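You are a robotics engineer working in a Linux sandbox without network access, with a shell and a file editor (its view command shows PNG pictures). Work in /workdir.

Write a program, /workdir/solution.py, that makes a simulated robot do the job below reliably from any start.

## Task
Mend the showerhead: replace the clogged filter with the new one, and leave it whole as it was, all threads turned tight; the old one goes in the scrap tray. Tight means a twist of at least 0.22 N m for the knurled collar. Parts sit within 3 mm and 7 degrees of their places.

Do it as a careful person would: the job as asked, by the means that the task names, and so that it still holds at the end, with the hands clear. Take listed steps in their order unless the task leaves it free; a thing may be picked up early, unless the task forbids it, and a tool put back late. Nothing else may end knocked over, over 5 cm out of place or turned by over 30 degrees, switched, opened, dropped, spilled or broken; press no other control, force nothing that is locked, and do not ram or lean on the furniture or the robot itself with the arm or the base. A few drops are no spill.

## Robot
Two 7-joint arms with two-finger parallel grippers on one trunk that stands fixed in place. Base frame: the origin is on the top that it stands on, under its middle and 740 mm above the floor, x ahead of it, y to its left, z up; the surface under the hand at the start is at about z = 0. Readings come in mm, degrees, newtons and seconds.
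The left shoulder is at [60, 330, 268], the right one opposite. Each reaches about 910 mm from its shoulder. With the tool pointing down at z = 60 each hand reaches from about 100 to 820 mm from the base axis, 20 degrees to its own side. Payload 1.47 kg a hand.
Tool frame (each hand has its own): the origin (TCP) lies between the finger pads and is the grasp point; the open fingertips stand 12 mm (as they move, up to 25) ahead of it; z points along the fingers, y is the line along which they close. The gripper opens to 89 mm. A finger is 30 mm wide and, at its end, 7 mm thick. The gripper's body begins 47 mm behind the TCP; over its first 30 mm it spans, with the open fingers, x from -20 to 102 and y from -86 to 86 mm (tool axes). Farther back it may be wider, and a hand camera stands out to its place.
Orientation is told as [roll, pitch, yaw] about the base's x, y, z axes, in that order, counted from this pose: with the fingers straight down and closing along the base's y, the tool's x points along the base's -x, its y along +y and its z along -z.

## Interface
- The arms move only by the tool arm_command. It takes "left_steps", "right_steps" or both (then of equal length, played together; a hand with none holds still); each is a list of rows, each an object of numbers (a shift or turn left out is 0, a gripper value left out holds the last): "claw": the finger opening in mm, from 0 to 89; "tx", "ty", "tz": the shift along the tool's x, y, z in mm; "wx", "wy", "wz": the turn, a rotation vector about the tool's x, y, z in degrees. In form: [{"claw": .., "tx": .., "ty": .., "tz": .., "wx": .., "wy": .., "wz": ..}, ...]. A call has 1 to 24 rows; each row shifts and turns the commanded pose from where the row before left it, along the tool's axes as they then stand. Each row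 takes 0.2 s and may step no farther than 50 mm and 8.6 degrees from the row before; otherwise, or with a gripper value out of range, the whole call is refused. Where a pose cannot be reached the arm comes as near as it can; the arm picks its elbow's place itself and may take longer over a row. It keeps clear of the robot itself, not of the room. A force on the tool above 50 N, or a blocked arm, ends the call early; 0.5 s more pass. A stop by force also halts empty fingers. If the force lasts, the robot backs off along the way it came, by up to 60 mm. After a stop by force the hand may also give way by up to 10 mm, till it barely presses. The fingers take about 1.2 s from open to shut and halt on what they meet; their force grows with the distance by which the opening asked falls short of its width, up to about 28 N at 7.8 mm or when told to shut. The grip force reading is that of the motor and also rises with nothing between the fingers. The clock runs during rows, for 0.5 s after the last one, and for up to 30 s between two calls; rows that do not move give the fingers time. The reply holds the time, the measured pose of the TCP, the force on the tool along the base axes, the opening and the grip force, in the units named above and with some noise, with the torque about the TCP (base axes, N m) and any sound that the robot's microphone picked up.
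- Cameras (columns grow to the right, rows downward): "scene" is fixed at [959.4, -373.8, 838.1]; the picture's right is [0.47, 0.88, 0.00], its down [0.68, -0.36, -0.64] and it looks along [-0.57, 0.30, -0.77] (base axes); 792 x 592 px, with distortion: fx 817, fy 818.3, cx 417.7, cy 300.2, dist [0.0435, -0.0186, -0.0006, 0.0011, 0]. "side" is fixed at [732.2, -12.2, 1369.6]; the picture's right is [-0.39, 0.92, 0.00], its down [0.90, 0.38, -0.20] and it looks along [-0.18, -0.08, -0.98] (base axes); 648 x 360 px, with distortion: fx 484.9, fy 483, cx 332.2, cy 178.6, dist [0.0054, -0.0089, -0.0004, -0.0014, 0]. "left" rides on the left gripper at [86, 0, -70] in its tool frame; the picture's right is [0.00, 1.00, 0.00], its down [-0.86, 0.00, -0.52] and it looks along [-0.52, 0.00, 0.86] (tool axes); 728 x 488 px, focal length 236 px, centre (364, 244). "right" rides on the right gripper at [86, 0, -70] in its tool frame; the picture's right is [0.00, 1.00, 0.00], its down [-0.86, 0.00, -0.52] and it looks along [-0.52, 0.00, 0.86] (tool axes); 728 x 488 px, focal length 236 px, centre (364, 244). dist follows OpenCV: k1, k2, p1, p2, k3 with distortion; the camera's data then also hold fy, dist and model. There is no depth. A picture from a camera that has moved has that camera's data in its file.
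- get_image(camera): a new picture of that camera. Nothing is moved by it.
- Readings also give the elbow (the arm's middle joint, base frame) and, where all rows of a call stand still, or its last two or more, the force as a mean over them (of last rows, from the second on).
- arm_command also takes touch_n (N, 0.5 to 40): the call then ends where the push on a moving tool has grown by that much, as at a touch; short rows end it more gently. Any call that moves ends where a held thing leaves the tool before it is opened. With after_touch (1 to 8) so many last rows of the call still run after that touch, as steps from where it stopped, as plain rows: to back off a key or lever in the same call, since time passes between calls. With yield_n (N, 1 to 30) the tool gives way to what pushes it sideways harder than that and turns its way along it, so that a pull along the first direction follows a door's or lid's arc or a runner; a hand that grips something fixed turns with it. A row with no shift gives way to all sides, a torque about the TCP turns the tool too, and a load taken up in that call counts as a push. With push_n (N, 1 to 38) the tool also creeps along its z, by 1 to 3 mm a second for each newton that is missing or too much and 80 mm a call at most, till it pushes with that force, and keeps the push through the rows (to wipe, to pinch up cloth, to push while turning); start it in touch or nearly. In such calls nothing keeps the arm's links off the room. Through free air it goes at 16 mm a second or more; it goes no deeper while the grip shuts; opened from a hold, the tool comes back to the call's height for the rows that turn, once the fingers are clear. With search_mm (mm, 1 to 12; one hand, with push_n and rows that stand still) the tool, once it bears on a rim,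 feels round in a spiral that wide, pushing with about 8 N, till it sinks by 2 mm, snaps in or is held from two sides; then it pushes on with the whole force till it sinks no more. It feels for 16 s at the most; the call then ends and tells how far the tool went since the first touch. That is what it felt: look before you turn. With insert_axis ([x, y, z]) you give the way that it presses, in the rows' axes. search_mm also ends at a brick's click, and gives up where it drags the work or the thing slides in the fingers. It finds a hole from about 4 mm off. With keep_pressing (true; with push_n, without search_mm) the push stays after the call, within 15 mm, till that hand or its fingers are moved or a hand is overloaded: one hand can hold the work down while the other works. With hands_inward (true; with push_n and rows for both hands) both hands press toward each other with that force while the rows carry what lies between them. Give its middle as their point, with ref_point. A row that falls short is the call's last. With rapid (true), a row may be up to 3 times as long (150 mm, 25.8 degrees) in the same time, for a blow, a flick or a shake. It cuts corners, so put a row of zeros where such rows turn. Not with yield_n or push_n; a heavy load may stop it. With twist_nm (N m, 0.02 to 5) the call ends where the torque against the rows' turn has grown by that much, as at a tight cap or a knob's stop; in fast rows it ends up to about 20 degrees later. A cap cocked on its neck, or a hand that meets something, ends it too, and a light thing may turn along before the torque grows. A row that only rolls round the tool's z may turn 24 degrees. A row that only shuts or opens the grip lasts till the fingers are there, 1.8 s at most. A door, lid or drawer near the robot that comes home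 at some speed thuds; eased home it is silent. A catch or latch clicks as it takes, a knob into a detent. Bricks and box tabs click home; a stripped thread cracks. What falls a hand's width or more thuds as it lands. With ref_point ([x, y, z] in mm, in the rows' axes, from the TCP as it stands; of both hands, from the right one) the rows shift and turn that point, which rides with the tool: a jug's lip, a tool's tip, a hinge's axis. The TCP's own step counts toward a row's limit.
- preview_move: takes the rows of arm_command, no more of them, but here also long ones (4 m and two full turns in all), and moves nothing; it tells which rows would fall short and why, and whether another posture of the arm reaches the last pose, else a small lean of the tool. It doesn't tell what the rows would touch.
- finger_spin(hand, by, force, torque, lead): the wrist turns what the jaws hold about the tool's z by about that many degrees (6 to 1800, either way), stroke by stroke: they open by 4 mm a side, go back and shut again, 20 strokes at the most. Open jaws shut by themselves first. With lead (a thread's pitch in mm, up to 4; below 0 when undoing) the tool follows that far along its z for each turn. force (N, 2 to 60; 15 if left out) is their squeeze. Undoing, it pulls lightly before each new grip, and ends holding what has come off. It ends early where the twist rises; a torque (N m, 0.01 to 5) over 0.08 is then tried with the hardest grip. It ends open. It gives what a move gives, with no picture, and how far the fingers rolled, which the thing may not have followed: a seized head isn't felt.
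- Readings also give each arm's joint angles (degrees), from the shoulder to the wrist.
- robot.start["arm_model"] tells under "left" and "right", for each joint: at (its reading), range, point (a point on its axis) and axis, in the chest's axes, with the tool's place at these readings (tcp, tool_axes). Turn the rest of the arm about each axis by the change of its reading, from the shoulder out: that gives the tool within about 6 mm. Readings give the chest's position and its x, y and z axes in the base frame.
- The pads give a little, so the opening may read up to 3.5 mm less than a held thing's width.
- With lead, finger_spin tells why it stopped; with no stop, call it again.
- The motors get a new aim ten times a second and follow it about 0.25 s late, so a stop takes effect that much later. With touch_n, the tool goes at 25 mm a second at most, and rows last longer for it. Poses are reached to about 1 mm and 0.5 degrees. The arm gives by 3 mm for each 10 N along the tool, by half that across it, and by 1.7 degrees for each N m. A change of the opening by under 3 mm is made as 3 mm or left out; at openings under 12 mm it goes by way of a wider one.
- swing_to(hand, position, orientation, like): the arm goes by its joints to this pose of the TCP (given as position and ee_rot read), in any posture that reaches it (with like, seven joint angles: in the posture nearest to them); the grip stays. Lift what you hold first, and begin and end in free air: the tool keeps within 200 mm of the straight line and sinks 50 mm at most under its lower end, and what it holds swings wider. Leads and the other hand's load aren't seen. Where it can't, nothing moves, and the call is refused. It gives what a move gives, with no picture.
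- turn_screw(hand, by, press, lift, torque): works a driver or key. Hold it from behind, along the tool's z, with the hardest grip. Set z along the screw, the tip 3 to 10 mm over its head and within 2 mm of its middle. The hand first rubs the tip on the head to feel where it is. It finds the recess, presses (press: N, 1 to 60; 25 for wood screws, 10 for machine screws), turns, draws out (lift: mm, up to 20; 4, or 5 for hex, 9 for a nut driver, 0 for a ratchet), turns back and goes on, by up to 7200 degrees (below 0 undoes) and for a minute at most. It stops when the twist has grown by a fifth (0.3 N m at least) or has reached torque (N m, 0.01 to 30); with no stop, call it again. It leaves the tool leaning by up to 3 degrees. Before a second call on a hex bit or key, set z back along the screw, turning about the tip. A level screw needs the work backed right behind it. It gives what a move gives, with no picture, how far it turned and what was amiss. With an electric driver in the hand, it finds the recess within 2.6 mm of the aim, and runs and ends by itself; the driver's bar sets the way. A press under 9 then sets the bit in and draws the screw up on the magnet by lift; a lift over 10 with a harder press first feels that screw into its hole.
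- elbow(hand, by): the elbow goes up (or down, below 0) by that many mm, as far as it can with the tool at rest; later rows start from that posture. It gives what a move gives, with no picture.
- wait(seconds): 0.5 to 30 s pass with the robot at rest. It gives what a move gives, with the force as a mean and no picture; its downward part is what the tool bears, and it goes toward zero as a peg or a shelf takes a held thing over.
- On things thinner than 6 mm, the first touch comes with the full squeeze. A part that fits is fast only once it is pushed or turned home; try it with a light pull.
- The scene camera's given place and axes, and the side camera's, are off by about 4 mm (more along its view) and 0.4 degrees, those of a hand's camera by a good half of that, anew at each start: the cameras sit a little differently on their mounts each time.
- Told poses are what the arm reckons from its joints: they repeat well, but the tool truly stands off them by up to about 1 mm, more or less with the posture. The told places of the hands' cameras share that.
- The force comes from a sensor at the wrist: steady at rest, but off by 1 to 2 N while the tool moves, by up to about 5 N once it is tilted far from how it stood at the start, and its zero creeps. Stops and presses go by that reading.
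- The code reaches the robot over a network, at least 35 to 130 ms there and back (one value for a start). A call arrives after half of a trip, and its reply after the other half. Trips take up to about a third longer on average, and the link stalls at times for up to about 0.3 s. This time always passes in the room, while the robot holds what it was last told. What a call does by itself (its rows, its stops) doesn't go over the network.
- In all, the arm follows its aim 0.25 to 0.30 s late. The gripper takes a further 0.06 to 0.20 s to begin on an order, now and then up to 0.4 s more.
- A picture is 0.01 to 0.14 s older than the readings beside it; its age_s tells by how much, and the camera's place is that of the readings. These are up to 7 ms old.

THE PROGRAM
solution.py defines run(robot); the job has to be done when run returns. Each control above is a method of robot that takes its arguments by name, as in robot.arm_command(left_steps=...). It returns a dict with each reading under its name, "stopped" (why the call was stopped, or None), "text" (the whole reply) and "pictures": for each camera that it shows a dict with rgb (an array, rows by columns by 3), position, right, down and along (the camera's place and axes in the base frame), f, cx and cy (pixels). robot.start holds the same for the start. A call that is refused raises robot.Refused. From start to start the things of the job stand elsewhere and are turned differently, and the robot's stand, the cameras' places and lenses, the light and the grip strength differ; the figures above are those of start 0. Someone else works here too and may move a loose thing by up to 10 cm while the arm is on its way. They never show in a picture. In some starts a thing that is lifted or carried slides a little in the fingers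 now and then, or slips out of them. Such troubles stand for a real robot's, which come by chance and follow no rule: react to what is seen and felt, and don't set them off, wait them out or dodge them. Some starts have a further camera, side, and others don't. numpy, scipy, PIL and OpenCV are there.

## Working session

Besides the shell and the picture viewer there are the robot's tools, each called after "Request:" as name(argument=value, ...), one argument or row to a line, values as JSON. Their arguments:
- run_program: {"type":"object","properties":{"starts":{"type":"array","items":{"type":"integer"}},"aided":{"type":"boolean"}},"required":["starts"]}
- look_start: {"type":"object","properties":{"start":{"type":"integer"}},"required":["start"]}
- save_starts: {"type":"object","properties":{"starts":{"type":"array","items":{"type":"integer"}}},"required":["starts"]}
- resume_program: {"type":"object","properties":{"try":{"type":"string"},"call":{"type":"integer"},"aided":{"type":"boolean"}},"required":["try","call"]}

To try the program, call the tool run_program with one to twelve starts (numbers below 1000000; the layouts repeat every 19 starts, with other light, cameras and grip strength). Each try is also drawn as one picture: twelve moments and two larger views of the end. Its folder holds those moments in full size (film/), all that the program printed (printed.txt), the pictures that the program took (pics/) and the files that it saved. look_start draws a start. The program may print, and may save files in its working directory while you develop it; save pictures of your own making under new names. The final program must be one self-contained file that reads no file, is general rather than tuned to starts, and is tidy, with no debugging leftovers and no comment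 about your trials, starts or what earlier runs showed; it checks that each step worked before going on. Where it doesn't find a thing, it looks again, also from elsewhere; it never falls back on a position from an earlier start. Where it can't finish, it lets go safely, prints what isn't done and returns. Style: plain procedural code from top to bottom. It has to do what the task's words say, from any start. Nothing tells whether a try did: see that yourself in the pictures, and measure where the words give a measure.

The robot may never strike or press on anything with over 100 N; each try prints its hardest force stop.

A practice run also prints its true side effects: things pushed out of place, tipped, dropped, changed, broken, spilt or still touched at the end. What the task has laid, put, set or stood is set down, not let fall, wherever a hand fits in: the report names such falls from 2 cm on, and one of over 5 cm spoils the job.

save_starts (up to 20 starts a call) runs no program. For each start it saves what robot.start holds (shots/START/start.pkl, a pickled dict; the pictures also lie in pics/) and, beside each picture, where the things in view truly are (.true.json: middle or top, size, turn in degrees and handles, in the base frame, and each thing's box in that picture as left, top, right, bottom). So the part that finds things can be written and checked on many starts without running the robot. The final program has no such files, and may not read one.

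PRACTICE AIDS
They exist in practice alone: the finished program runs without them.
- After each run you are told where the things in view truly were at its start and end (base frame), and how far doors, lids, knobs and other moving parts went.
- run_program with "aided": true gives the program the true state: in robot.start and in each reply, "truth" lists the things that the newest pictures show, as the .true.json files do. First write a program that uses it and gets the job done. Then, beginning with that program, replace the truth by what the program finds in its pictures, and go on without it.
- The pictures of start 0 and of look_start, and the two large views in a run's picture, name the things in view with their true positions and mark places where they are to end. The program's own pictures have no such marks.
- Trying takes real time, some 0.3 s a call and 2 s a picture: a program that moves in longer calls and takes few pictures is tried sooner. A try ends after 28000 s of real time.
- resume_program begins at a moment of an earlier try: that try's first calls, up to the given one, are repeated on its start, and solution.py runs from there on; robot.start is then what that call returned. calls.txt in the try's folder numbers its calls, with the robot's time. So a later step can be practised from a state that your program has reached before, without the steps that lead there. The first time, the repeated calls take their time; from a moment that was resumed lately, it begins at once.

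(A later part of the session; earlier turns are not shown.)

```bash
cd /workdir; cat tmp/src/10_head.py tmp/src/20_plan.py
```

```text
"""Replace the showerhead's clogged filter. Lengths are in mm, angles in degrees, forces in N.

A pose is [x, y, z, roll, pitch, yaw] of the TCP in the base frame; a pitch above zero raises the hand's camera.
"""
from itertools import product
from types import SimpleNamespace

import cv2
import numpy as np
from scipy.optimize import least_squares
from scipy.spatial.transform import Rotation

UP = np.array([0.0, 0.0, 1.0])
TOOL_DOWN = np.diag([-1.0, 1.0, -1.0])
SHOULDER = {"left": np.array([60.0, 330.0, 268.0]), "right": np.array([60.0, -330.0, 268.0])}
OTHER = {"left": "right", "right": "left"}

# Maps of the table: corner, cell size and number of cells each way.
CORNER, CELL, CELLS = np.array([-900.0, -1100.0]), 4.0, 550
MARGINS = (3, 10, 22)
BLOCKED = 1000.0

# Colours as log(red / green) and log(blue / green) under a light that shows the mat in its own colour.
COLOURS = {"mat": (-0.23, -0.19), "grey": (0.0, 0.0), "wood": (0.21, -0.32), "blue": (-0.44, 0.43),
           "red": (1.0, -0.06), "cream": (0.05, -0.09), "orange": (0.47, -0.45), "brown": (0.14, -0.17)}

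# The parts are round, and their heights count from their middles. width: between the pads; grip: where the fingertips
# reach down to; solids: (radius, from, to); rings: the edges that show, (radius, height); paint: rings of its colour;
# dots: radii of the circles of holes on its top. In the showerhead, its middle is at the height entry as it meets the
# part below it, and at the height seat when it is home; there it shows from the height bare on.
FILTER = dict(radius=18, height=60, width=35, grip=9, entry=111, seat=74, bare=9, dots=[],
              solids=[(17.5, -30, 22), (5, 22, 30)],
              rings=[(16.8, 22), (17.4, 14.8), (17.8, -22.4), (18, -30), (3.8, 29.1)],
              paint=[(11, 22), (17.8, 19), (17.8, -27), (2, 30), (5, 26)])
SHAPES = {
    "collar": SimpleNamespace(
        radius=29, height=20.5, width=57, grip=-7.5, entry=121.7, seat=79, bare=-11, colour=None, dots=[], paint=[],
        solids=[(28.9, -10.2, 10.2)], rings=[(27.4, 10.2), (22.5, 10.2), (28.6, -9.4), (22.5, -10.2)]),
    "face": SimpleNamespace(
        radius=24.5, height=30.5, width=44, grip=-3.5, entry=121.3, seat=96.2, bare=-4, colour="grey",
        dots=[5.05, 11.07, 17.06], paint=[(8, 15.2), (14, 15.2), (22, 8), (22, -4), (22, -15.2)],
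        solids=[(22.1, -11, 15.2), (24.7, -15.2, -11)],
        rings=[(20.6, 14.9), (24.6, -10.9), (24.7, -14.8), (19, -15.2)]),
    "disc": SimpleNamespace(
        radius=18, height=9, width=35, grip=-3.5, entry=108.5, seat=101.5, bare=-5, colour="orange",
        dots=[12.7], paint=[(9, 4.5), (16.5, 4.5), (17.8, 0), (9, -4.5), (16.5, -4.5)],
        solids=[(18, -4.5, 4.5)], rings=[(18, 4.2), (5.5, 3.5), (18, -4), (5.5, -3.5)]),
    "old filter": SimpleNamespace(colour="brown", **FILTER),
    "new filter": SimpleNamespace(colour="blue", **FILTER),
}
STACK = ("new filter", "disc", "face", "collar")
THREAD_START, THREAD_PITCH, STROKE_OPENING, TIGHT = 85, 2, 68, 0.4
PLATE_TOP, TRAY_FLOOR, TRAY_RIM, CLUTTER_TOP = 10, 4, 28, 265
SILL_TOP, WINDOW_DEPTH = 380, 70
LEAFLET_HALF_WIDTH, LEAFLET_HALF_DEPTH, LEAFLET_TOP, LEAFLET_SLOPE = 210, 96, 265, 1.73

job = SimpleNamespace()


class Trouble(Exception):
    """A step did not work, and may be tried again."""


class GiveUp(Exception):
    """The job cannot be finished."""


def unit(v):
    return v / np.maximum(np.linalg.norm(v, axis=-1, keepdims=True), 1e-9)


def dot(a, b):
    return (a * b).sum(-1)


def heading(degrees):
    a = np.radians(degrees)
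    return np.stack([np.cos(a), np.sin(a), 0 * a], -1)


def bearing(v):
    return np.degrees(np.arctan2(v[..., 1], v[..., 0]))


def wrapped(degrees):
    return (degrees + 180) % 360 - 180


def angle_between(a, b):
    return np.degrees(np.arccos(np.clip(dot(a, b), -1, 1)))


def turn(yaw):
    return Rotation.from_euler("z", yaw, degrees=True).as_matrix()


def tool_axes(pose):
    return Rotation.from_euler("xyz", np.asarray(pose)[..., 3:], degrees=True).as_matrix() @ TOOL_DOWN


def poses_at(points, pitch, yaw):
    return np.stack(np.broadcast_arrays(*np.atleast_2d(points).T, 0.0, pitch, yaw), -1)


def raised(pose, by):
    return pose + np.multiply.outer(by, [0, 0, 1, 0, 0, 0])


def ring(radius, z=0.0, count=16):
    return radius * heading(np.arange(count) * 360 / count) + z * UP


def spread(centre, reach, step, axes=np.eye(3)[:2]):
    """A square of points around a centre."""
    span = np.arange(-reach, reach + 0.1, step)
    return centre + np.stack(np.meshgrid(span, span), -1).reshape(-1, 2) @ axes


def frame_of(axis, toward):
    """Axes whose z is the given axis and whose x points as nearly as it can toward a direction."""
    y = unit(np.cross(axis, toward + np.array([1e-4, 2e-4, 0])))
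    return np.stack([np.cross(y, axis), y, axis], -1)


def body_points(name, axis, margin=0):
    """Points on the rims of a part, from its middle."""
    rims = [ring(radius + margin, z) for radius, low, high in SHAPES[name].solids for z in (low, high)]
    return np.vstack(rims) @ frame_of(axis, UP).T


def support(name, axis):
    """How far a part reaches below its middle."""
    return -body_points(name, axis)[:, 2].min()


# ---------------------------------------------------------------- the robot's shape and the room around it

def fingertip(width):
    """How far the fingertips stand ahead of the TCP at this opening."""
    return np.sqrt(55 ** 2 - (width / 2 - 9) ** 2) - 30


def lowest_finger(pose, width):
    """The height of the fingers' lowest corner."""
    pitch = np.radians(pose[..., 4])
    return pose[..., 2] - fingertip(width) * np.cos(pitch) - 15 * abs(np.sin(pitch))


def clear_height(pose):
    """The height from which on a hand or its load passes over the parts near this pose."""
    return np.where(np.linalg.norm(pose[..., :2] - job.head[:2], axis=-1) < 105, 128.0, 75.0)


def hand_boxes(width):
    """The hand as boxes (low corner, high corner) in the tool's axes: four for the fingers, two for their links."""
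    half, end = width / 2, fingertip(width)
    boxes = []
    for x, inner, outer, back, front in ((15, half, half + 8, end - 18, end), (15, half, half + 14, end - 45, end - 18),
                                         (18, half * 0.8, max(58, half + 42), -90, end - 45)):
        boxes += [((-x, side * inner, back), (x, side * outer, front)) for side in (1, -1)]
    return boxes + [((-36, -58, -150), (36, 58, -55)), ((30, -16, -110), (104, 16, -58)),
                    ((-60, -22, -125), (-25, 22, -75)), ((-42, -42, -200), (42, 42, -150))]


def box_points(low, high, step=20):
    counts = [int(np.ceil(abs(b - a) / step)) + 1 for a, b in zip(low, high)]
    index = np.indices(counts).reshape(3, -1).T
    last = np.array(counts) - 1
    outside = ((index == 0) | (index == last)).any(1)
    return np.array(low) + index[outside] / last * (np.array(high) - low)


def ball_gaps(balls, others):
    """The distances between each of some balls (x, y, z, radius) and each of some others."""
    gaps = np.linalg.norm(balls[..., None, :3] - others[:, :3], axis=-1)
    return gaps - balls[..., None, 3] - others[:, 3]


def arm_model(hand, poses):
    """For poses reached with the elbow up: the arm's balls, and its leeway to the joints' limits and the columns.

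    The first ball is the elbow, the first five cover the upper arm, the next five the forearm, the rest the hand.
    """
    axes = tool_axes(poses)
    x, y, z = np.moveaxis(axes, -1, 0)
    centre = poses[:, :3] - 247 * z - SHOULDER[hand]
    wrist = centre
    for _ in range(5):
        out = unit(wrist * [1, 1, 0])
        across = np.cross(UP, out)
        span = np.linalg.norm(wrist, axis=1)
        fit = np.clip(span, 100, 648)
        upper = np.arctan2(dot(wrist, out), wrist[:, 2]) - np.arccos((fit ** 2 - 34716) / (595.4 * fit))
        fore = upper + np.arccos((fit ** 2 - 211967) / 209104) + np.radians(12.75)
        forearm = np.sin(fore)[:, None] * out + np.cos(fore)[:, None] * UP
        hinge = np.cross(forearm, z)
        bend = np.degrees(np.arctan2(dot(hinge, across), dot(forearm, z)))
        hinge = unit(hinge + 0.05 * across)
        offset = unit(np.cross(z, hinge))
        wrist = centre - 76 * offset
    elbow, side = 297.7 * (np.sin(upper)[:, None] * out + np.cos(upper)[:, None] * UP), np.sign(SHOULDER[hand][1])
    outer, hinge = side * across, side * hinge
    balls = [(elbow, 58), (elbow + 85 * outer, 52), (0.65 * elbow, 60), (0.3 * elbow - 75 * outer, 52), (-75 * outer, 58),
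             (wrist - 270 * forearm + 40 * outer, 68), (wrist - 190 * forearm, 55),
             (wrist - 100 * forearm + 45 * hinge, 52), (wrist + 55 * hinge, 55), (wrist - 25 * hinge, 55),
             (centre, 55), (centre + 80 * z, 52), (centre + 155 * z, 72), (centre + 220 * z, 62),
             (centre + 175 * z + 45 * y, 45), (centre + 175 * z - 45 * y, 45), (centre + 172 * z + 85 * x, 30)]
    balls = np.stack([np.c_[p + SHOULDER[hand], np.full(len(p), r)] for p, r in balls], 1)
    columns = [[*shoulder[:2], height, 62] for shoulder in SHOULDER.values() for height in (30, 80, 130, 180, 230)]
    columns = np.array(columns + [[*SHOULDER[OTHER[hand]][:2], 250, 105]])
    leeway = [(640 - span) / 2, (span - 140) / 2, (166 - angle_between(x, offset)) / 2, 2 * (bend - 4),
              165 - np.abs(bearing(out)), 120 - np.degrees(upper), (60 + np.degrees(upper)) / 3, dot(wrist, out) - 100,
              ball_gaps(balls[:, 10:], columns).min((1, 2)) / 2]
    return balls, np.min(leeway, axis=0)


def cell_of(points):
    return np.clip(np.rint((np.asarray(points)[..., :2] - CORNER) / CELL).astype(np.int32), 0, CELLS - 1)


def map_at(grid, points):
    cell = cell_of(points)
    return grid[cell[..., 0], cell[..., 1]]


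def cell_centres():
    return (CORNER + CELL * np.indices((CELLS, CELLS)).transpose(1, 2, 0)).astype(np.float32)


def grown(grid, by):
    size = 2 * int(np.ceil(by / CELL)) + 1
    return cv2.dilate(grid, cv2.getStructuringElement(cv2.MORPH_ELLIPSE, (size, size)))


def in_axes_of(place, points):
    """Coordinates of points along and across a thing that stands at place = (x, y, yaw)."""
    local = (points[..., :2] - place[:2]) @ turn(place[2])[:2, :2]
    return local[..., 0], local[..., 1]


def stand_heights():
    """Heights of the robot's own mast and columns."""
    x, y = cell_centres().transpose(2, 0, 1)
    heights = 70.0 * (np.hypot(x, y) < 47)
    heights[(x > -108) & (x < 70) & (abs(y) < 29)] = 116
    pole = (x < 22) & (x > -260) & (abs(y) < 23)
    heights[pole] = np.maximum(heights, 116 + (22 - x) / 0.26)[pole]
    for shoulder in SHOULDER.values():
        away = np.hypot(x - shoulder[0], y - shoulder[1])
        heights[(x > -45) & (x < 60) & (abs(y - shoulder[1]) < 30)] = 75
        heights[away < 65] = np.maximum(heights, 12)[away < 65]
        heights[away < 50] = 200
    return heights.astype(np.float32)


def set_room(heights):
    """Keeps the heights of what stands fixed, grown by each margin."""
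    job.room = {m: grown(np.where(heights > 0, heights + m, 0).astype(np.float32), m) for m in MARGINS + (55,)}


def height_map(margin, skip):
    """The room's heights with the showerhead, the tray and the loose parts put in, but for those in skip."""
    posts = []
    if job.head is not None and "head" not in skip:
        posts = [(job.head, 32, 112)] + [(job.head, 65, PLATE_TOP)] * (margin > MARGINS[0])
    for name, part in job.parts.items():
        if part.where in ("table", "tray") and name not in skip:
            posts += [(centre, radius, top) for centre, radius, top in outline_posts(name, part)]
    heights = job.room[margin].copy()
    for centre, radius, top in posts:
        (i, j), n = cell_of(centre), int((radius + margin) / CELL) + 1
        patch = np.s_[max(i - n, 0):i + n + 1, max(j - n, 0):j + n + 1]
        inside = np.linalg.norm(job.cells[patch] - centre[:2], axis=-1) < radius + margin
        heights[patch] = np.maximum(heights[patch], inside * (top + margin))
    if job.tray is not None:
        (i, j), n = cell_of(job.tray), int((85 + margin) / CELL)
        patch = np.s_[max(i - n, 0):i + n + 1, max(j - n, 0):j + n + 1]
        u, v = in_axes_of(job.tray, job.cells[patch])
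        rim = abs(np.maximum(abs(u) - 63, abs(v) - 48)) < 2 + margin
        heights[patch] = np.maximum(heights[patch], rim * (TRAY_RIM + margin))
    return heights


def outline_posts(name, part):
    """Upright cylinders (middle, radius, top) that cover a part however it lies."""
    shape = SHAPES[name]
    upright = abs(part.axis[2])
    lying = np.sqrt(max(0, 1 - upright ** 2))
    top = part.centre[2] + upright * shape.height / 2 + lying * shape.radius
    reach = lying * max(shape.height / 2 - shape.radius / 2, 0) * unit(part.axis * [1, 1, 0])
    return [(part.centre + side * reach, shape.radius + 3 * lying, top) for side in (1, -1)]


def pose_costs(hand, poses, width, skip=(), load=None):
    """0 for poses with plenty of room, more for tight ones, BLOCKED for those that hit something or are out of reach."""
    poses = np.atleast_2d(poses)
    balls, leeway = arm_model(hand, poses)
    costs = np.where(leeway < 0, BLOCKED, np.clip(16 - leeway, 0, None) / 4)
    links = balls[:, 5:11]
    costs[(links[..., 2] < np.maximum(map_at(job.room[55], links), 75)).any(1)] = BLOCKED
    inside = map_at(job.inside, balls[:, 8:]).min(1)
    costs += 3 * (inside < 30) + BLOCKED * (inside < -120)
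    if job.wall is not None:
        over_sill = balls[..., 2] - balls[..., 3] > SILL_TOP
        gap = (job.wall[3] - balls[..., :3] @ job.wall[:3] - balls[..., 3] + WINDOW_DEPTH * over_sill).min(1)
        costs += np.clip(45 - gap, 0, None) / 4 + BLOCKED * (gap < 0)
    live = np.flatnonzero(costs < BLOCKED)
    boxes = [box_points(*box) for box in hand_boxes(width)] + ([load] if load is not None else [])
    fingers = sum(len(points) for points in boxes[:4])
    points = poses[live, None, :3] + np.vstack(boxes) @ tool_axes(poses[live]).transpose(0, 2, 1)
    cell, z = cell_of(points), points[..., 2]
    costs[live] += BLOCKED * ((z[:, :fingers] < -2).any(1) | (z[:, fingers:] < 5).any(1))
    for margin, cost in zip(MARGINS, (BLOCKED, 4, 1)):
        heights = height_map(margin, skip)[cell[..., 0], cell[..., 1]]
        costs[live] += cost * ((heights > 0) & (z < heights)).any(1)
    return np.minimum(costs, BLOCKED)


def arm_gaps(hand, poses, other_poses):
    """The least distance between this arm at any of the poses and the other arm, for each of its poses."""
    mine = arm_model(hand, np.atleast_2d(poses))[0].reshape(-1, 4)
    return np.array([ball_gaps(balls, mine).min() for balls in arm_model(OTHER[hand], np.atleast_2d(other_poses))[0]])


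def between(corners, step, degrees):
    """Poses along straight lines through the corners, the first one left out."""
    poses = []
    for a, b in zip(corners, corners[1:]):
        count = int(np.ceil(max(np.linalg.norm((b - a)[:3]) / step, np.linalg.norm((b - a)[3:]) / degrees, 1)))
        poses += [a + (b - a) * (i + 1) / count for i in range(count)]
    return np.array(poses)


def plan_routes(hand, goal, width, load=None, mind_other=False):
    """Clear ways from where the hand is to the goal, as lists of corner poses, the best first."""
    start, found = job.aim[hand], []
    turns = [t for t in wrapped(goal[5] - start[5]) + np.array([-360, 0, 360]) if abs(t) < 420]
    for scatter in (0, 120, 260, 400):
        for turning, lift, shape in product(turns, (0, 30, 70, 130, 200, 300), range(4)):
            end, top = np.r_[goal[:5], start[5] + turning], max(start[2], goal[2]) + lift
            a, b = raised(start, top - start[2]), raised(end, top - end[2])
            via = (a + b) / 2
            if scatter:
                via += job.dice.uniform(-1, 1, 6) * [scatter, scatter, 0, 0, 0, (abs(turning) + scatter / 3) / 2]
                via[3:5] *= job.dice.integers(2)
            route = [start, *([a, via, b], [a, via], [via, b], [via])[shape], end]
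            poses = between(route, 15, 8)
            if (arm_model(hand, poses[len(poses) // 6:])[1] < 0).any():
                continue
            costs = pose_costs(hand, poses, width, load=load)
            leaving = np.argmax(costs < BLOCKED)
            if leaving > 6 or (costs[leaving:] >= BLOCKED).any():
                continue
            if mind_other and arm_gaps(OTHER[hand], job.aim[OTHER[hand]], poses[3:]).min(initial=99) < 10:
                continue
            found.append((len(costs) + 2 * costs[leaving:].sum() + 20 * leaving, costs[leaving:].max(), route))
        found.sort(key=lambda item: item[0])
        if found and (found[0][1] < 4 or scatter):
            break
    return [route for _, _, route in found]
```

```bash
cd /workdir; cat tmp/src/30_see.py tmp/src/40_move.py
```

```text
# ---------------------------------------------------------------- pictures

def project(view, points):
    """Pixel coordinates and depths of points of the base frame."""
    local = (points - view.eye.astype(points.dtype)) @ view.axes.T.astype(points.dtype)
    depth = np.maximum(local[..., 2], 5)
    x, y = local[..., 0] / depth, local[..., 1] / depth
    if view.distortion is not None:
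        k1, k2, p1, p2, k3 = map(float, view.distortion)
        r = np.minimum(x * x + y * y, 1)
        gain = 1 + r * (k1 + r * (k2 + r * k3))
        x, y = x * gain + 2 * p1 * x * y + p2 * (r + 2 * x * x), y * gain + 2 * p2 * x * y + p1 * (r + 2 * y * y)
    return np.stack([x * view.fx + view.cx, y * view.fy + view.cy], -1), depth


def sample(image, pixels):
    flat = np.clip(pixels, -9, 9999).reshape(-1, 2).astype(np.float32)
    padded = np.resize(flat, (len(flat) // 1024 + 1, 1024, 2))
    values = cv2.remap(image, padded, None, cv2.INTER_LINEAR)
    return values.reshape(-1, *image.shape[2:])[:len(flat)].reshape(pixels.shape[:-1] + image.shape[2:])


def in_sight(view, points):
    """Pixel coordinates of points, and whether each is in the picture with nothing known in front of it."""
    pixels, depth = project(view, points)
    return pixels, (depth > 20) & (sample(view.nearness, pixels) * depth < 1) & (sample(view.frame, pixels) > 0.99)


def hide(view, points, wholly=False):
    """Marks what lies behind the convex body with these corners as hidden, or wholly all that shows in its outline."""
    pixels, depth = project(view, points)
    if depth.min() > 5:
        mask = np.zeros(view.frame.shape, np.uint8)
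        cv2.fillConvexPoly(mask, cv2.convexHull(np.clip(pixels, -9999, 9999).astype(np.int32)), 1)
        np.maximum(view.nearness, 1 if wholly else 1 / depth.mean(), out=view.nearness, where=mask > 0)


def hide_robot(view, camera):
    ball = unit(box_points((-1, -1, -1), (1, 1, 1), 1))
    for hand, shoulder in SHOULDER.items():
        if hand != camera:
            for *centre, radius in arm_model(hand, tool_pose(hand)[None])[0][0]:
                hide(view, centre + 1.15 * radius * ball)
        for z, radius in ((0, 58), (60, 50), (120, 55), (180, 65), (240, 70)):
            hide(view, shoulder * [1, 1, 0] + np.vstack([ring(radius, z), ring(radius, z + 60)]))
    hide(view, np.vstack([ring(47), ring(47, 85)]))
    hide(view, box_points((-108, -30, 85), (72, 30, 116), 200))
    for z in range(110, 900, 130):
        hide(view, np.vstack([ring(24, h) - [0.26 * (h - 110), 0, 0] for h in (z, z + 130)]))
    if camera in SHOULDER:
        for low, high in hand_boxes(job.reading[camera + "_width"])[:6]:
            corners = box_points(np.maximum(low, [-99, -99, -62]), high, 200)
            hide(view, view.tcp + corners @ view.tool.T, True)
        view.nearness[int(view.cy + 0.77 * view.fy):] = 1


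def leaflet_points(across, z):
    """Points of the leaflet's slanted board, in its own axes."""
    across, z = (a.ravel() for a in np.meshgrid(across, z))
    return np.stack([across, z / LEAFLET_SLOPE - LEAFLET_HALF_DEPTH, z], -1)


def hide_things(view, subject):
    """Marks what lies behind the leaflet, the showerhead and the parts other than the subject as hidden."""
    if job.leaflet is not None:
        searching = subject is None or job.parts[subject].where == "lost"
        for across in np.arange(-LEAFLET_HALF_WIDTH, LEAFLET_HALF_WIDTH, 70):
            for z in np.arange(0, LEAFLET_TOP, 53):
                tile = leaflet_points([across - 5, across + 75], [z, z + 58])
                hide(view, tile @ turn(job.leaflet[2]).T + job.leaflet * [1, 1, 0], searching)
    if job.head is not None and subject != "head" and (subject is None or job.parts[subject].where != "head"):
        hide(view, job.head + np.vstack([ring(34, 10), ring(30, 85), ring(22, 110)]))
    for name, part in job.parts.items():
        if name != subject and (part.where in ("table", "tray", "hand") or (subject, name, part.where) == ("collar", "face", "head")):
            centre, axis = part_pose(name)
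            hide(view, centre + body_points(name, axis, 3))


def make_view(camera, picture, subject=None):
    """A picture with its camera's data, its colours and edges, and a map of what is hidden in it."""
    rgb = np.asarray(picture["rgb"], np.float32)
    view = SimpleNamespace(
        eye=np.array(picture["position"], float), distortion=picture.get("dist"), colours={},
        axes=np.array([picture["right"], picture["down"], picture["along"]], float),
        fx=float(picture["f"]), fy=float(picture.get("fy", picture["f"])),
        cx=float(picture["cx"]) - 0.5, cy=float(picture["cy"]) - 0.5, rgb=cv2.GaussianBlur(rgb, (0, 0), 0.6),
        frame=np.ones(rgb.shape[:2], np.float32), nearness=np.zeros(rgb.shape[:2], np.float32))
    if camera in SHOULDER:
        place, axes = job.mount[camera]
        view.tcp, view.tool = np.array(job.reading[camera + "_position"]), view.axes.T @ axes
        view.eye = view.tcp + view.tool @ place

    level = np.log(cv2.GaussianBlur(rgb, (0, 0), 0.9) + 8)
    chroma = level[..., ::2] - level[..., 1:2]
    some, mat = chroma[::4, ::4].reshape(-1, 2), np.array(COLOURS["mat"])
    for within in (0.16, 0.1, 0.08):
        close = np.linalg.norm(some - mat, axis=1) < within
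        mat = np.median(some[close], 0) if close.sum() > 200 else mat
    view.chroma = chroma - (mat - COLOURS["mat"]).astype(np.float32)
    view.light = level[..., 1] - np.median(level[::4, ::4, 1].ravel()[close] if close.any() else level)

    red = view.rgb[..., 0]
    view.dark = 1 - red / (cv2.morphologyEx(red, cv2.MORPH_CLOSE, np.ones((11, 11), np.uint8)) + 1)
    gx, gy = (cv2.Sobel(level, cv2.CV_32F, *order) / 8 for order in ((1, 0), (0, 1)))
    xx, yy, xy = (cv2.GaussianBlur(dot(a, b), (0, 0), 0.9) for a, b in ((gx, gx), (gy, gy), (gx, gy)))
    weak = 0.0006 + 4 * np.median((xx + yy)[::4, ::4].ravel()[close] if close.any() else 0)
    view.edges = np.dstack([xx - yy, 2 * xy]) / (xx + yy + weak)[..., None].astype(np.float32)
    hide_robot(view, camera)
    hide_things(view, subject)
    return view


def look(camera, subject=None):
    return make_view(camera, job.robot.get_image(camera=camera)["pictures"][camera], subject)


def close_look(hand, subject):
    """A picture from a hand's camera, once the arm has come to rest."""
    call("wait", seconds=0.5)
    check_hold(hand)
    return look(hand, subject)


def colour_map(view, colour):
    """How well each pixel fits a colour, from 0 to 1; with no colour, how much of an edge it shows."""
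    if colour is None:
        return np.linalg.norm(view.edges, axis=-1)
    if colour not in view.colours:
        target = np.array(COLOURS[colour], np.float32)
        off, strength = view.chroma - target, np.linalg.norm(target)
        along = off @ unit(target)
        misfit = (dot(off, off) - along ** 2) / (0.055 + 0.08 * strength) ** 2 + (along / (0.055 + 0.22 * strength)) ** 2
        darkest = {"cream": -0.3, "grey": -1.0}.get(colour, -1.6)
        view.colours[colour] = (np.exp(-misfit / 2) * np.clip((view.light - darkest) / 0.3, 0, 1)).astype(np.float32)
    return view.colours[colour]


def top_view(views, colour, z, near, reach):
    """Maps of a colour at the height z, within reach of a place: its mean over the views, and its highest value."""
    (i0, j0), (i1, j1) = cell_of(np.array(near[:2]) - reach), cell_of(np.array(near[:2]) + reach)
    patch = np.s_[i0:i1 + 1, j0:j1 + 1]
    points = np.dstack([job.cells[patch], np.full_like(job.cells[patch][..., 0], z)])
    total, count, highest = np.zeros((3, CELLS, CELLS), np.float32)
    for view in views:
        pixels, seen = in_sight(view, points)
        value = sample(colour_map(view, colour), pixels) * seen
        total[patch] += value
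        count[patch] += seen
        highest[patch] = np.maximum(highest[patch], value)
    return (total + 0.06) / (count + 0.2), highest


def match(views, layers, near, reach, step, yaws):
    """The place (x, y, yaw) where layers of (colour, points at one height, weight) fit best, and their score."""
    size = reach + max(np.abs(points[:, :2]).max() for _, points, _ in layers)
    maps = {key: top_view(views, *key, near, size)[0] for key in {(colour, p[0, 2]) for colour, p, _ in layers}}
    span = np.arange(-reach, reach + 1, step)
    places = np.stack(np.meshgrid(near[0] + span, near[1] + span, yaws), -1).reshape(-1, 3)
    places = places[map_at(job.inside, places) > 30]
    steps = np.array([step, step, yaws[1] - yaws[0] if len(yaws) > 1 else 0])
    for _ in range(4):
        along, across, scores = heading(places[:, 2]), heading(places[:, 2] + 90), 0
        for colour, points, weight in layers:
            for x, y, z in points:
                scores += weight / len(points) * map_at(maps[colour, z], places + x * along + y * across)
        best = places[np.argsort(-scores)[:12]]
        steps = steps / 2
        places = (best[:, None] + (np.indices((5, 5, 5)).reshape(3, -1).T - 2) * steps).reshape(-1, 3)
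    return best[0], scores.max()


def rectangle(half_x, half_y, z, step):
    points = box_points((-half_x, -half_y, -step), (half_x, half_y, step), step)
    return points[points[:, 2] == 0] + z * UP


def find_head(views):
    layers = [("wood", ring(43, PLATE_TOP, 24), 0.4), ("grey", np.vstack([ring(6, 111, 4), ring(15, 111, 8)]), 0.3),
              ("mat", ring(82, 0, 24), 0.3)]
    place, score = match(views, layers, (350, 0), 800, 10, [0])
    return place * [1, 1, 0] if score > 0.45 else None


def find_tray(views, near=(350, 0), reach=800):
    layers = [("red", rectangle(60, 45, TRAY_RIM, 12), 0.5), ("red", rectangle(54, 39, 0, 12), 0.5),
              ("red", rectangle(70, 55, TRAY_RIM, 12), -0.3), ("red", rectangle(68, 53, 0, 12), -0.3)]
    place, score = match(views, layers, near, reach, 16, np.arange(0, 180, 20))
    return place if score > 0.3 else None


def find_leaflet(views):
    inside, outside = np.arange(-200, 201, 25), [-228, 228]
    layers = [("mat", np.c_[inside, np.full(len(inside), -LEAFLET_HALF_DEPTH - 14), 0 * inside], 0.25),
              ("mat", leaflet_points(inside, [10]), -0.25)]
    for z in (10, 70, 135, 200, 255):
        layers += [("cream", leaflet_points(inside, [z]), 0.15), ("cream", leaflet_points(outside, [z]), -0.06)]
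    place, score = match(views, layers, (200, 0), 750, 30, np.arange(0, 360, 10))
    return place if score > 0.35 else None


def map_table(views):
    """Adds the mat that the views show to what is known of it, and maps how far inside its outline each cell lies."""
    job.mat |= top_view(views, "mat", 0, (200, 0), 1100)[1] > 0.6
    mat = 1 - grown(1 - job.mat.astype(np.uint8), 8)
    labels = cv2.connectedComponents(grown(mat, 40))[1]
    own = (labels == np.bincount(labels[mat > 0]).argmax()) & (mat > 0)
    table = np.zeros((CELLS, CELLS), np.uint8)
    cv2.fillConvexPoly(table, cv2.convexHull(cv2.findNonZero(own.astype(np.uint8))), 1)
    job.inside = CELL * (cv2.distanceTransform(table, cv2.DIST_L2, 5) - cv2.distanceTransform(1 - table, cv2.DIST_L2, 5))


def map_obstacles():
    """Works out what stands in the way: the leaflet, the wall along the table's edge behind it, and anything tall
    that may stand where neither mat nor a known thing was seen."""
    heights = stand_heights()
    if job.leaflet is not None:
        across, back = in_axes_of(job.leaflet, job.cells)
        board = (abs(across) < LEAFLET_HALF_WIDTH + 5) & (abs(back) < LEAFLET_HALF_DEPTH + 4)
        slope = np.clip((back + LEAFLET_HALF_DEPTH + 6) * LEAFLET_SLOPE, 0, LEAFLET_TOP + 4)
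        heights = np.maximum(heights, board * slope).astype(np.float32)
        normals = heading(job.leaflet[2] + np.arange(60, 121))
        edges = (job.cells[abs(job.inside) < 6] @ normals[:, :2].T).max(0)
        nearest = np.argmin(edges - normals @ job.leaflet)
        job.wall = np.r_[normals[nearest], edges[nearest]]
    parts = [(part.centre, 60) for part in job.parts.values() if part.where == "table"]
    for thing, radius in [(job.head, 105), (job.tray, 110)] + parts:
        if thing is not None:
            job.mat |= np.linalg.norm(job.cells - thing[:2], axis=-1) < radius
    explained = job.mat | (grown(heights, 30) > 0) | (job.inside < 0)
    clutter = grown(1 - grown(explained.astype(np.uint8), 12), 16) > 0
    set_room(np.maximum(heights, CLUTTER_TOP * clutter).astype(np.float32))


def unhidden(shape, points, eye):
    """Which points of a part, in its own axes, the part itself leaves in sight from the eye."""
    rays = eye - points
    rise = np.where(abs(rays[:, 2]) < 1e-6, 1e-6, rays[:, 2])
    clear = np.ones(len(points), bool)
    for radius, low, high in shape.solids:
        ends = np.sort([(low + 1 - points[:, 2]) / rise, (high - 1 - points[:, 2]) / rise], axis=0).clip(0, 1)
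        nearest = np.clip(-dot(points[:, :2], rays[:, :2]) / dot(rays[:, :2], rays[:, :2]), *ends)
        inside = np.linalg.norm(points[:, :2] + nearest[:, None] * rays[:, :2], axis=1) < radius - 0.5
        clear &= ~(inside & (ends[1] > ends[0]))
    return clear


def outline(name, centre, axis, eye, spacing):
    """What shows of a part: points on its edges, the edges' directions, and points of its colour."""
    shape, frame = SHAPES[name], frame_of(axis, eye - centre)
    eye = (eye - centre) @ frame
    points = [ring(radius, z, int(6.3 * (radius + 5) / spacing)) for radius, z in shape.rings]
    directions = [unit(np.cross(UP, p)) for p in points]
    for radius, low, high in shape.solids:
        if eye[0] > radius:
            graze = np.degrees(np.arccos(radius / eye[0]))
            heights = np.arange(low + spacing / 2, high, 2 * spacing)[:, None] * UP
            points += [radius * heading(side * graze) + heights for side in (1, -1)]
            directions += [UP + 0 * heights] * 2
    points, directions = np.vstack(points), np.vstack(directions)
    paint = np.vstack([np.zeros((0, 3))] + [ring(radius, z, 12) for radius, z in shape.paint])
    clear = unhidden(shape, points, eye)
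    if job.parts[name].where == "head":
        clear &= points[:, 2] > shape.bare
    return points[clear] @ frame.T, directions[clear] @ frame.T, paint[unhidden(shape, paint, eye)] @ frame.T


def edge_normals(view, points, directions):
    pixels, seen = in_sight(view, points)
    along = unit(project(view, points + 0.1 * directions)[0] - pixels)
    return pixels, along[..., ::-1] * [1, -1], seen


def shows_dots(view, name, centre, axis):
    return bool(SHAPES[name].dots) and angle_between(axis, unit(view.eye - centre)) < 62


def dottedness(view, name, centres, axis):
    """How clearly the circles of dots show on a part's top, from 0 to 1."""
    shape, frame = SHAPES[name], frame_of(axis, view.eye - centres[0])
    on, off = (np.vstack([ring(radius + shift, shape.height / 2, 29) for radius in shape.dots]) @ frame.T
               for shift in (0, -3))
    on, off = (np.minimum(sample(view.dark, project(view, centres[:, None] + p)[0]), 0.4).mean(1) for p in (on, off))
    return np.clip((on - off) / 0.12, 0, 1)


def part_scores(view, name, centres, axis, spacing=4.0):
    """How well the picture shows the part at each of the centres, from 0 to about 1."""
    points, directions, paint = outline(name, centres.mean(0), axis, view.eye, spacing)
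    pixels, normals, seen = edge_normals(view, centres[:, None] + points, directions)
    edges, (nx, ny) = sample(view.edges, pixels), np.moveaxis(normals, -1, 0)
    agreement = (edges[..., 0] * (nx * nx - ny * ny) + edges[..., 1] * 2 * nx * ny) * seen
    scores = agreement.sum(1) / np.maximum(seen.sum(1), 0.6 * len(points))
    if shows_dots(view, name, centres.mean(0), axis):
        scores = 0.65 * scores + 0.35 * dottedness(view, name, centres, axis)
    if len(paint):
        pixels, seen = in_sight(view, centres[:, None] + paint)
        coloured = (sample(colour_map(view, SHAPES[name].colour), pixels) * seen).sum(1)
        least = {"lost": 0.3, "hand": 1}.get(job.parts[name].where, 0.7)
        scores *= np.clip(least + 1.5 * coloured / np.maximum(seen.sum(1), 0.5 * len(paint)), 0, 1)
    return scores


def edge_marks(view, name, centre, axis, reach):
    """Points of a part's outline with the pixels of the edges near them, the edges' normals and their weights."""
    points, directions, _ = outline(name, centre, axis, view.eye, 1.5)
    pixels, normals, seen = edge_normals(view, centre + points, directions)
    offsets = np.arange(-reach - 1, reach + 1.1, 0.5)
    profile = sample(view.rgb, pixels[:, None] + offsets[:, None] * normals[:, None])
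    slope, offsets = np.linalg.norm(profile[:, 2:] - profile[:, :-2], axis=-1), offsets[1:-1]
    peaks = (slope[:, 1:-1] >= slope[:, :-2]) & (slope[:, 1:-1] > slope[:, 2:])
    merit = peaks * slope[:, 1:-1] / (slope[:, 1:-1] + 10) * np.exp(-(offsets[1:-1] / reach) ** 2)
    rows, best = np.arange(len(points)), merit.argmax(1) + 1
    before, at, after = (slope[rows, best + i] for i in (-1, 0, 1))
    shift = offsets[best] + np.clip(0.25 * (after - before) / np.maximum(2 * at - before - after, 1e-3), -0.3, 0.3)
    return points, pixels + shift[:, None] * normals, normals, seen * peaks.any(1) * at / (at + 12)


def dot_marks(view, name, centre, axis):
    """The same for the dark dots on the top of the face or the disc, each taken to lie on one of its circles."""
    shape, top = SHAPES[name], centre + axis * SHAPES[name].height / 2
    if not shows_dots(view, name, centre, axis):
        return np.zeros((0, 3)), np.zeros((0, 2)), np.zeros((0, 2)), np.zeros(0)
    rim = project(view, top + ring(shape.dots[-1] + 3) @ frame_of(axis, view.eye - centre).T)[0]
    dark = view.dark * cv2.fillConvexPoly(np.zeros(view.dark.shape, np.uint8), np.int32(np.rint(rim)), 1)
    dark = np.maximum(dark - max(0.15, 0.5 * dark.max()), 0)
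    count, labels = cv2.connectedComponents((dark > 0).astype(np.uint8), connectivity=4)
    rows, columns = np.nonzero(dark)
    mass, u, v = (np.bincount(labels[rows, columns], dark[rows, columns] * a, count)[1:] for a in (1, columns, rows))
    pixels = np.c_[u / mass, v / mass]
    rays = np.c_[(pixels - (view.cx, view.cy)) / (view.fx, view.fy), np.ones(len(pixels))] @ view.axes
    spots = view.eye - top + rays * (dot(top - view.eye, axis) / dot(rays, axis))[:, None]
    off = abs(np.linalg.norm(spots, axis=1)[:, None] - shape.dots)
    points = top + unit(spots) * np.array(shape.dots)[off.argmin(1), None]
    _, normals, seen = edge_normals(view, points, unit(np.cross(axis, spots)))
    return points - centre, pixels, normals, 2.5 * seen * (off.min(1) < 2)


def refine(view, name, centre, axis, give, frame=np.eye(3)):
    """Draws a part's pose onto the picture's edges. give: how far it may shift along and turn about the frame's axes."""
    def moved(change):
        change = change * give
        return centre + frame @ change[:3], Rotation.from_rotvec(frame @ change[3:], degrees=True)

    def misfit(change):
        middle, rotation = moved(change)
        off = weights * dot(project(view, middle + rotation.apply(points))[0] - pixels, normals)
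        return np.r_[off / np.sqrt(np.sqrt(1 + (off / outlier) ** 4)), 1.5 * change]

    change = np.zeros(6)
    for reach, outlier in ((4, 1.6), (3, 1), (2, 0.6), (2, 0.4)):
        middle, rotation = moved(change)
        pose = view, name, middle, rotation.apply(axis)
        points, pixels, normals, weights = map(np.concatenate, zip(edge_marks(*pose, reach), dot_marks(*pose)))
        points = rotation.inv().apply(points)
        change = least_squares(misfit, change, max_nfev=8).x
    middle, rotation = moved(change)
    return middle, rotation.apply(axis)


def best_fit(view, name, guesses, give, frame=np.eye(3), near=None):
    """Of guesses (centres, axis), the pose that the picture bears out best: (score, centre, axis).

    With near, a pose loses score by its distance from that point.
    """
    def scores(centres, axis, spacing):
        loss = 0 if near is None else 0.006 * np.linalg.norm(centres - near, axis=1)
        return part_scores(view, name, centres, axis, spacing) - loss

    ranked = []
    for centres, axis in guesses:
        each = scores(centres, axis, 4)
        ranked.append((each.max(), centres[each.argmax()], axis))
    ranked.sort(key=lambda item: -item[0])
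    fits = [refine(view, name, centre, axis, np.array(give), frame) for _, centre, axis in ranked[:5]]
    return max(((scores(centre[None], axis, 2)[0], centre, axis) for centre, axis in fits), key=lambda item: item[0])


# ---------------------------------------------------------------- moving the arms

def tool_pose(hand):
    """The measured pose, with its yaw counted on from the one last asked for."""
    pose = np.array([*job.reading[hand + "_position"], *job.reading[hand + "_ee_rot"]], float)
    if hand in job.aim:
        pose[5] = job.aim[hand][5] + wrapped(pose[5] - job.aim[hand][5])
    return pose


def part_pose(name):
    """A part's middle and axis in the base frame, also while it is held."""
    part = job.parts[name]
    if part.where != "hand":
        return part.centre, part.axis
    pose = tool_pose(part.hand)
    return pose[:3] + tool_axes(pose) @ part.centre, tool_axes(pose) @ part.axis


def held_by(hand):
    return next((name for name, part in job.parts.items() if part.where == "hand" and part.hand == hand), None)


def leave(name, where):
    """Notes that a part is no longer in the hand."""
    part = job.parts[name]
    part.centre, part.axis = part_pose(name)
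    part.where = where


def call(control, **arguments):
    try:
        reply = getattr(job.robot, control)(**arguments)
    except job.robot.Refused as refusal:
        raise Trouble(f"the robot refused a call: {refusal}")
    if control != "preview_move":
        job.reading.update((key, value) for key, value in reply.items() if key.startswith(("left_", "right_")))
    return reply


def rows_along(poses):
    """Rows from pose to pose. Shifts count in tenths of a millimetre, so each row makes up for the one before it."""
    rows, place = [], poses[0][:3]
    for a, b in zip(poses, poses[1:]):
        axes = tool_axes(a)
        shift = np.round((b[:3] - place) @ axes, 1)
        place = place + axes @ shift
        step = [*shift, *Rotation.from_matrix(axes.T @ tool_axes(b)).as_rotvec(degrees=True)]
        rows.append(dict(zip(("tx", "ty", "tz", "wx", "wy", "wz"), map(float, step))))
    return rows


def check_hold(hand):
    """Raises Trouble if the part that the hand held has left it."""
    name = held_by(hand)
    if name and job.reading[hand + "_width"] < job.parts[name].width - 6:
        call("wait", seconds=2)
        if job.reading[hand + "_width"] < 4:
            leave(name, "lost")
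            raise Trouble(f"the {name} slipped out of the fingers")
        job.parts[name].width = job.reading[hand + "_width"]


def move(hand, *corners, claw=None, step=40, **options):
    """Sets the jaws, then goes in straight lines through the corners. True if a touch or twist, as asked, ended it."""
    corners = np.array([job.aim[hand], *corners], float)
    corners[:, 5] = np.unwrap(corners[:, 5], period=360)
    poses = np.vstack([corners[0], between(corners, step, 8.2)])
    for first in range(0, len(poses) - 1, 23):
        path = poses[first:first + 24]
        rows = ([{"claw": float(claw)}] if claw and not first else []) + rows_along(path)
        reply = call("arm_command", **{hand + "_steps": rows}, **options)
        stopped, short = reply["stopped"] or "", any("out of reach" in key for key in reply)
        job.aim[hand] = path[-1]
        if "row's line" in stopped:
            line = np.vstack([path[0], between(path, 0.2, 0.2)])
            job.aim[hand] = line[np.argmin(np.linalg.norm(line - tool_pose(hand), axis=1))]
        elif stopped or short:
            job.aim[hand] = tool_pose(hand)
        check_hold(hand)
        if "was asked" in stopped or "amount asked" in stopped:
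            return True
        if stopped or short:
            raise Trouble(f"the {hand} arm was held up: {stopped or 'out of reach'}")
    return False


def set_jaws(hand, opening):
    call("arm_command", **{hand + "_steps": [{"claw": float(opening)}]})
    return job.reading[hand + "_width"]


def raise_elbow(hand):
    """Puts the elbow up, where the routes take it to be, if it has strayed."""
    if np.linalg.norm(job.reading[hand + "_elbow"] - arm_model(hand, job.aim[hand][None])[0][0, 0, :3]) > 70:
        call("elbow", hand=hand, by=200)
        job.aim[hand] = tool_pose(hand)
        check_hold(hand)


def objection(hand, route):
    """What the robot has against a route, if anything."""
    dense = np.vstack([route[0], between(route, 10, 4)])
    some = dense[np.unique(np.linspace(0, len(dense) - 1, 25).round().astype(int))]
    text = call("preview_move", **{hand + "_steps": rows_along(some)})["text"]
    return "" if "every row is in reach" in text else text


def follow(hand, route):
    """Takes a route through free air, with a short halt at each corner."""
    corners = [route[0]] + [b for a, b in zip(route, route[1:]) if abs(b - a).max() > 0.01]
    step = 25 if held_by(hand) else 40
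    move(hand, *between(np.repeat(corners, 2, axis=0), step - 0.1, 8)[len(corners) > 1:], step=step)
    job.aim[hand] = job.aim[hand] + 0.4 * (tool_pose(hand) - job.aim[hand])


def lookouts(hand, target):
    """Poses high over the table with the hand's camera toward a point, and what speaks against each."""
    places = spread(SHOULDER[hand] * [1, 1, 0], 650, 50)
    places = places[map_at(job.inside, places) > 40]
    poses = np.vstack([poses_at(places + z * UP, 0, bearing(target - places)) for z in (340, 420)])
    costs = pose_costs(hand, poses, 89) + np.linalg.norm(poses[:, :3] - job.aim[hand][:3], axis=1) / 150
    costs += np.clip(360 - np.linalg.norm((poses[:, :3] - SHOULDER[hand])[:, :2], axis=1), 0, None) / 25
    return poses[costs < BLOCKED], costs[costs < BLOCKED]


def make_way(hand, path):
    """Takes the idle hand away from a path of the other one."""
    raise_elbow(hand)
    poses, costs = lookouts(hand, job.head if job.head is not None else path[-1][:3])
    gaps = arm_gaps(OTHER[hand], path, poses)
    costs = costs + np.clip(200 - gaps, 0, None) / 20 + BLOCKED * (gaps < 30)
    for i in np.argsort(costs)[:8]:
        if costs[i] < BLOCKED:
            for route in plan_routes(hand, poses[i], job.reading[hand + "_width"], mind_other=True)[:2]:
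                if not objection(hand, route):
                    return follow(hand, route)
    raise Trouble(f"the {hand} arm cannot get out of the way")


def travel(hand, goal, then=None):
    """Takes the hand to a pose in free air by a clear route; the other arm makes way, also for the pose after it."""
    raise_elbow(hand)
    name, load, then = held_by(hand), None, goal if then is None else then
    if name:
        load = job.parts[name].centre + body_points(name, job.parts[name].axis)
    for route in plan_routes(hand, goal, job.reading[hand + "_width"], load)[:4]:
        onward = route + [np.r_[then[:5], route[-1][5]]]
        path, against = between(onward, 50, 25), objection(hand, onward)
        if "other arm" in against or arm_gaps(hand, path, job.aim[OTHER[hand]])[0] < 20:
            make_way(OTHER[hand], path)
            against = objection(hand, onward)
        if not against:
            return follow(hand, route)
    job.unreached[hand].append(then)
    raise Trouble(f"the {hand} hand finds no way to {goal.round()}")


def look_toward(hand, target):
    """Takes the hand to a high place from which its camera sees a point well; it stays put if there is none."""
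    poses, costs = lookouts(hand, target)
    costs += abs(np.linalg.norm((poses[:, :3] - target)[:, :2], axis=1) - 180) / 40
    costs += np.clip(60 - arm_gaps(OTHER[hand], job.aim[OTHER[hand]], poses), 0, None) / 10
    for i in np.argsort(costs)[:3]:
        try:
            return travel(hand, poses[i])
        except Trouble:
            continue


def rise(hand):
    """Takes the hand straight up until it and what it holds are clear of the parts."""
    pose = job.aim[hand]
    lowest = lowest_finger(pose, job.reading[hand + "_width"])
    if held_by(hand):
        centre, axis = part_pose(held_by(hand))
        lowest = min(lowest, centre[2] - support(held_by(hand), axis))
    if lowest < clear_height(pose):
        move(hand, raised(pose, clear_height(pose) - lowest), step=15)
```

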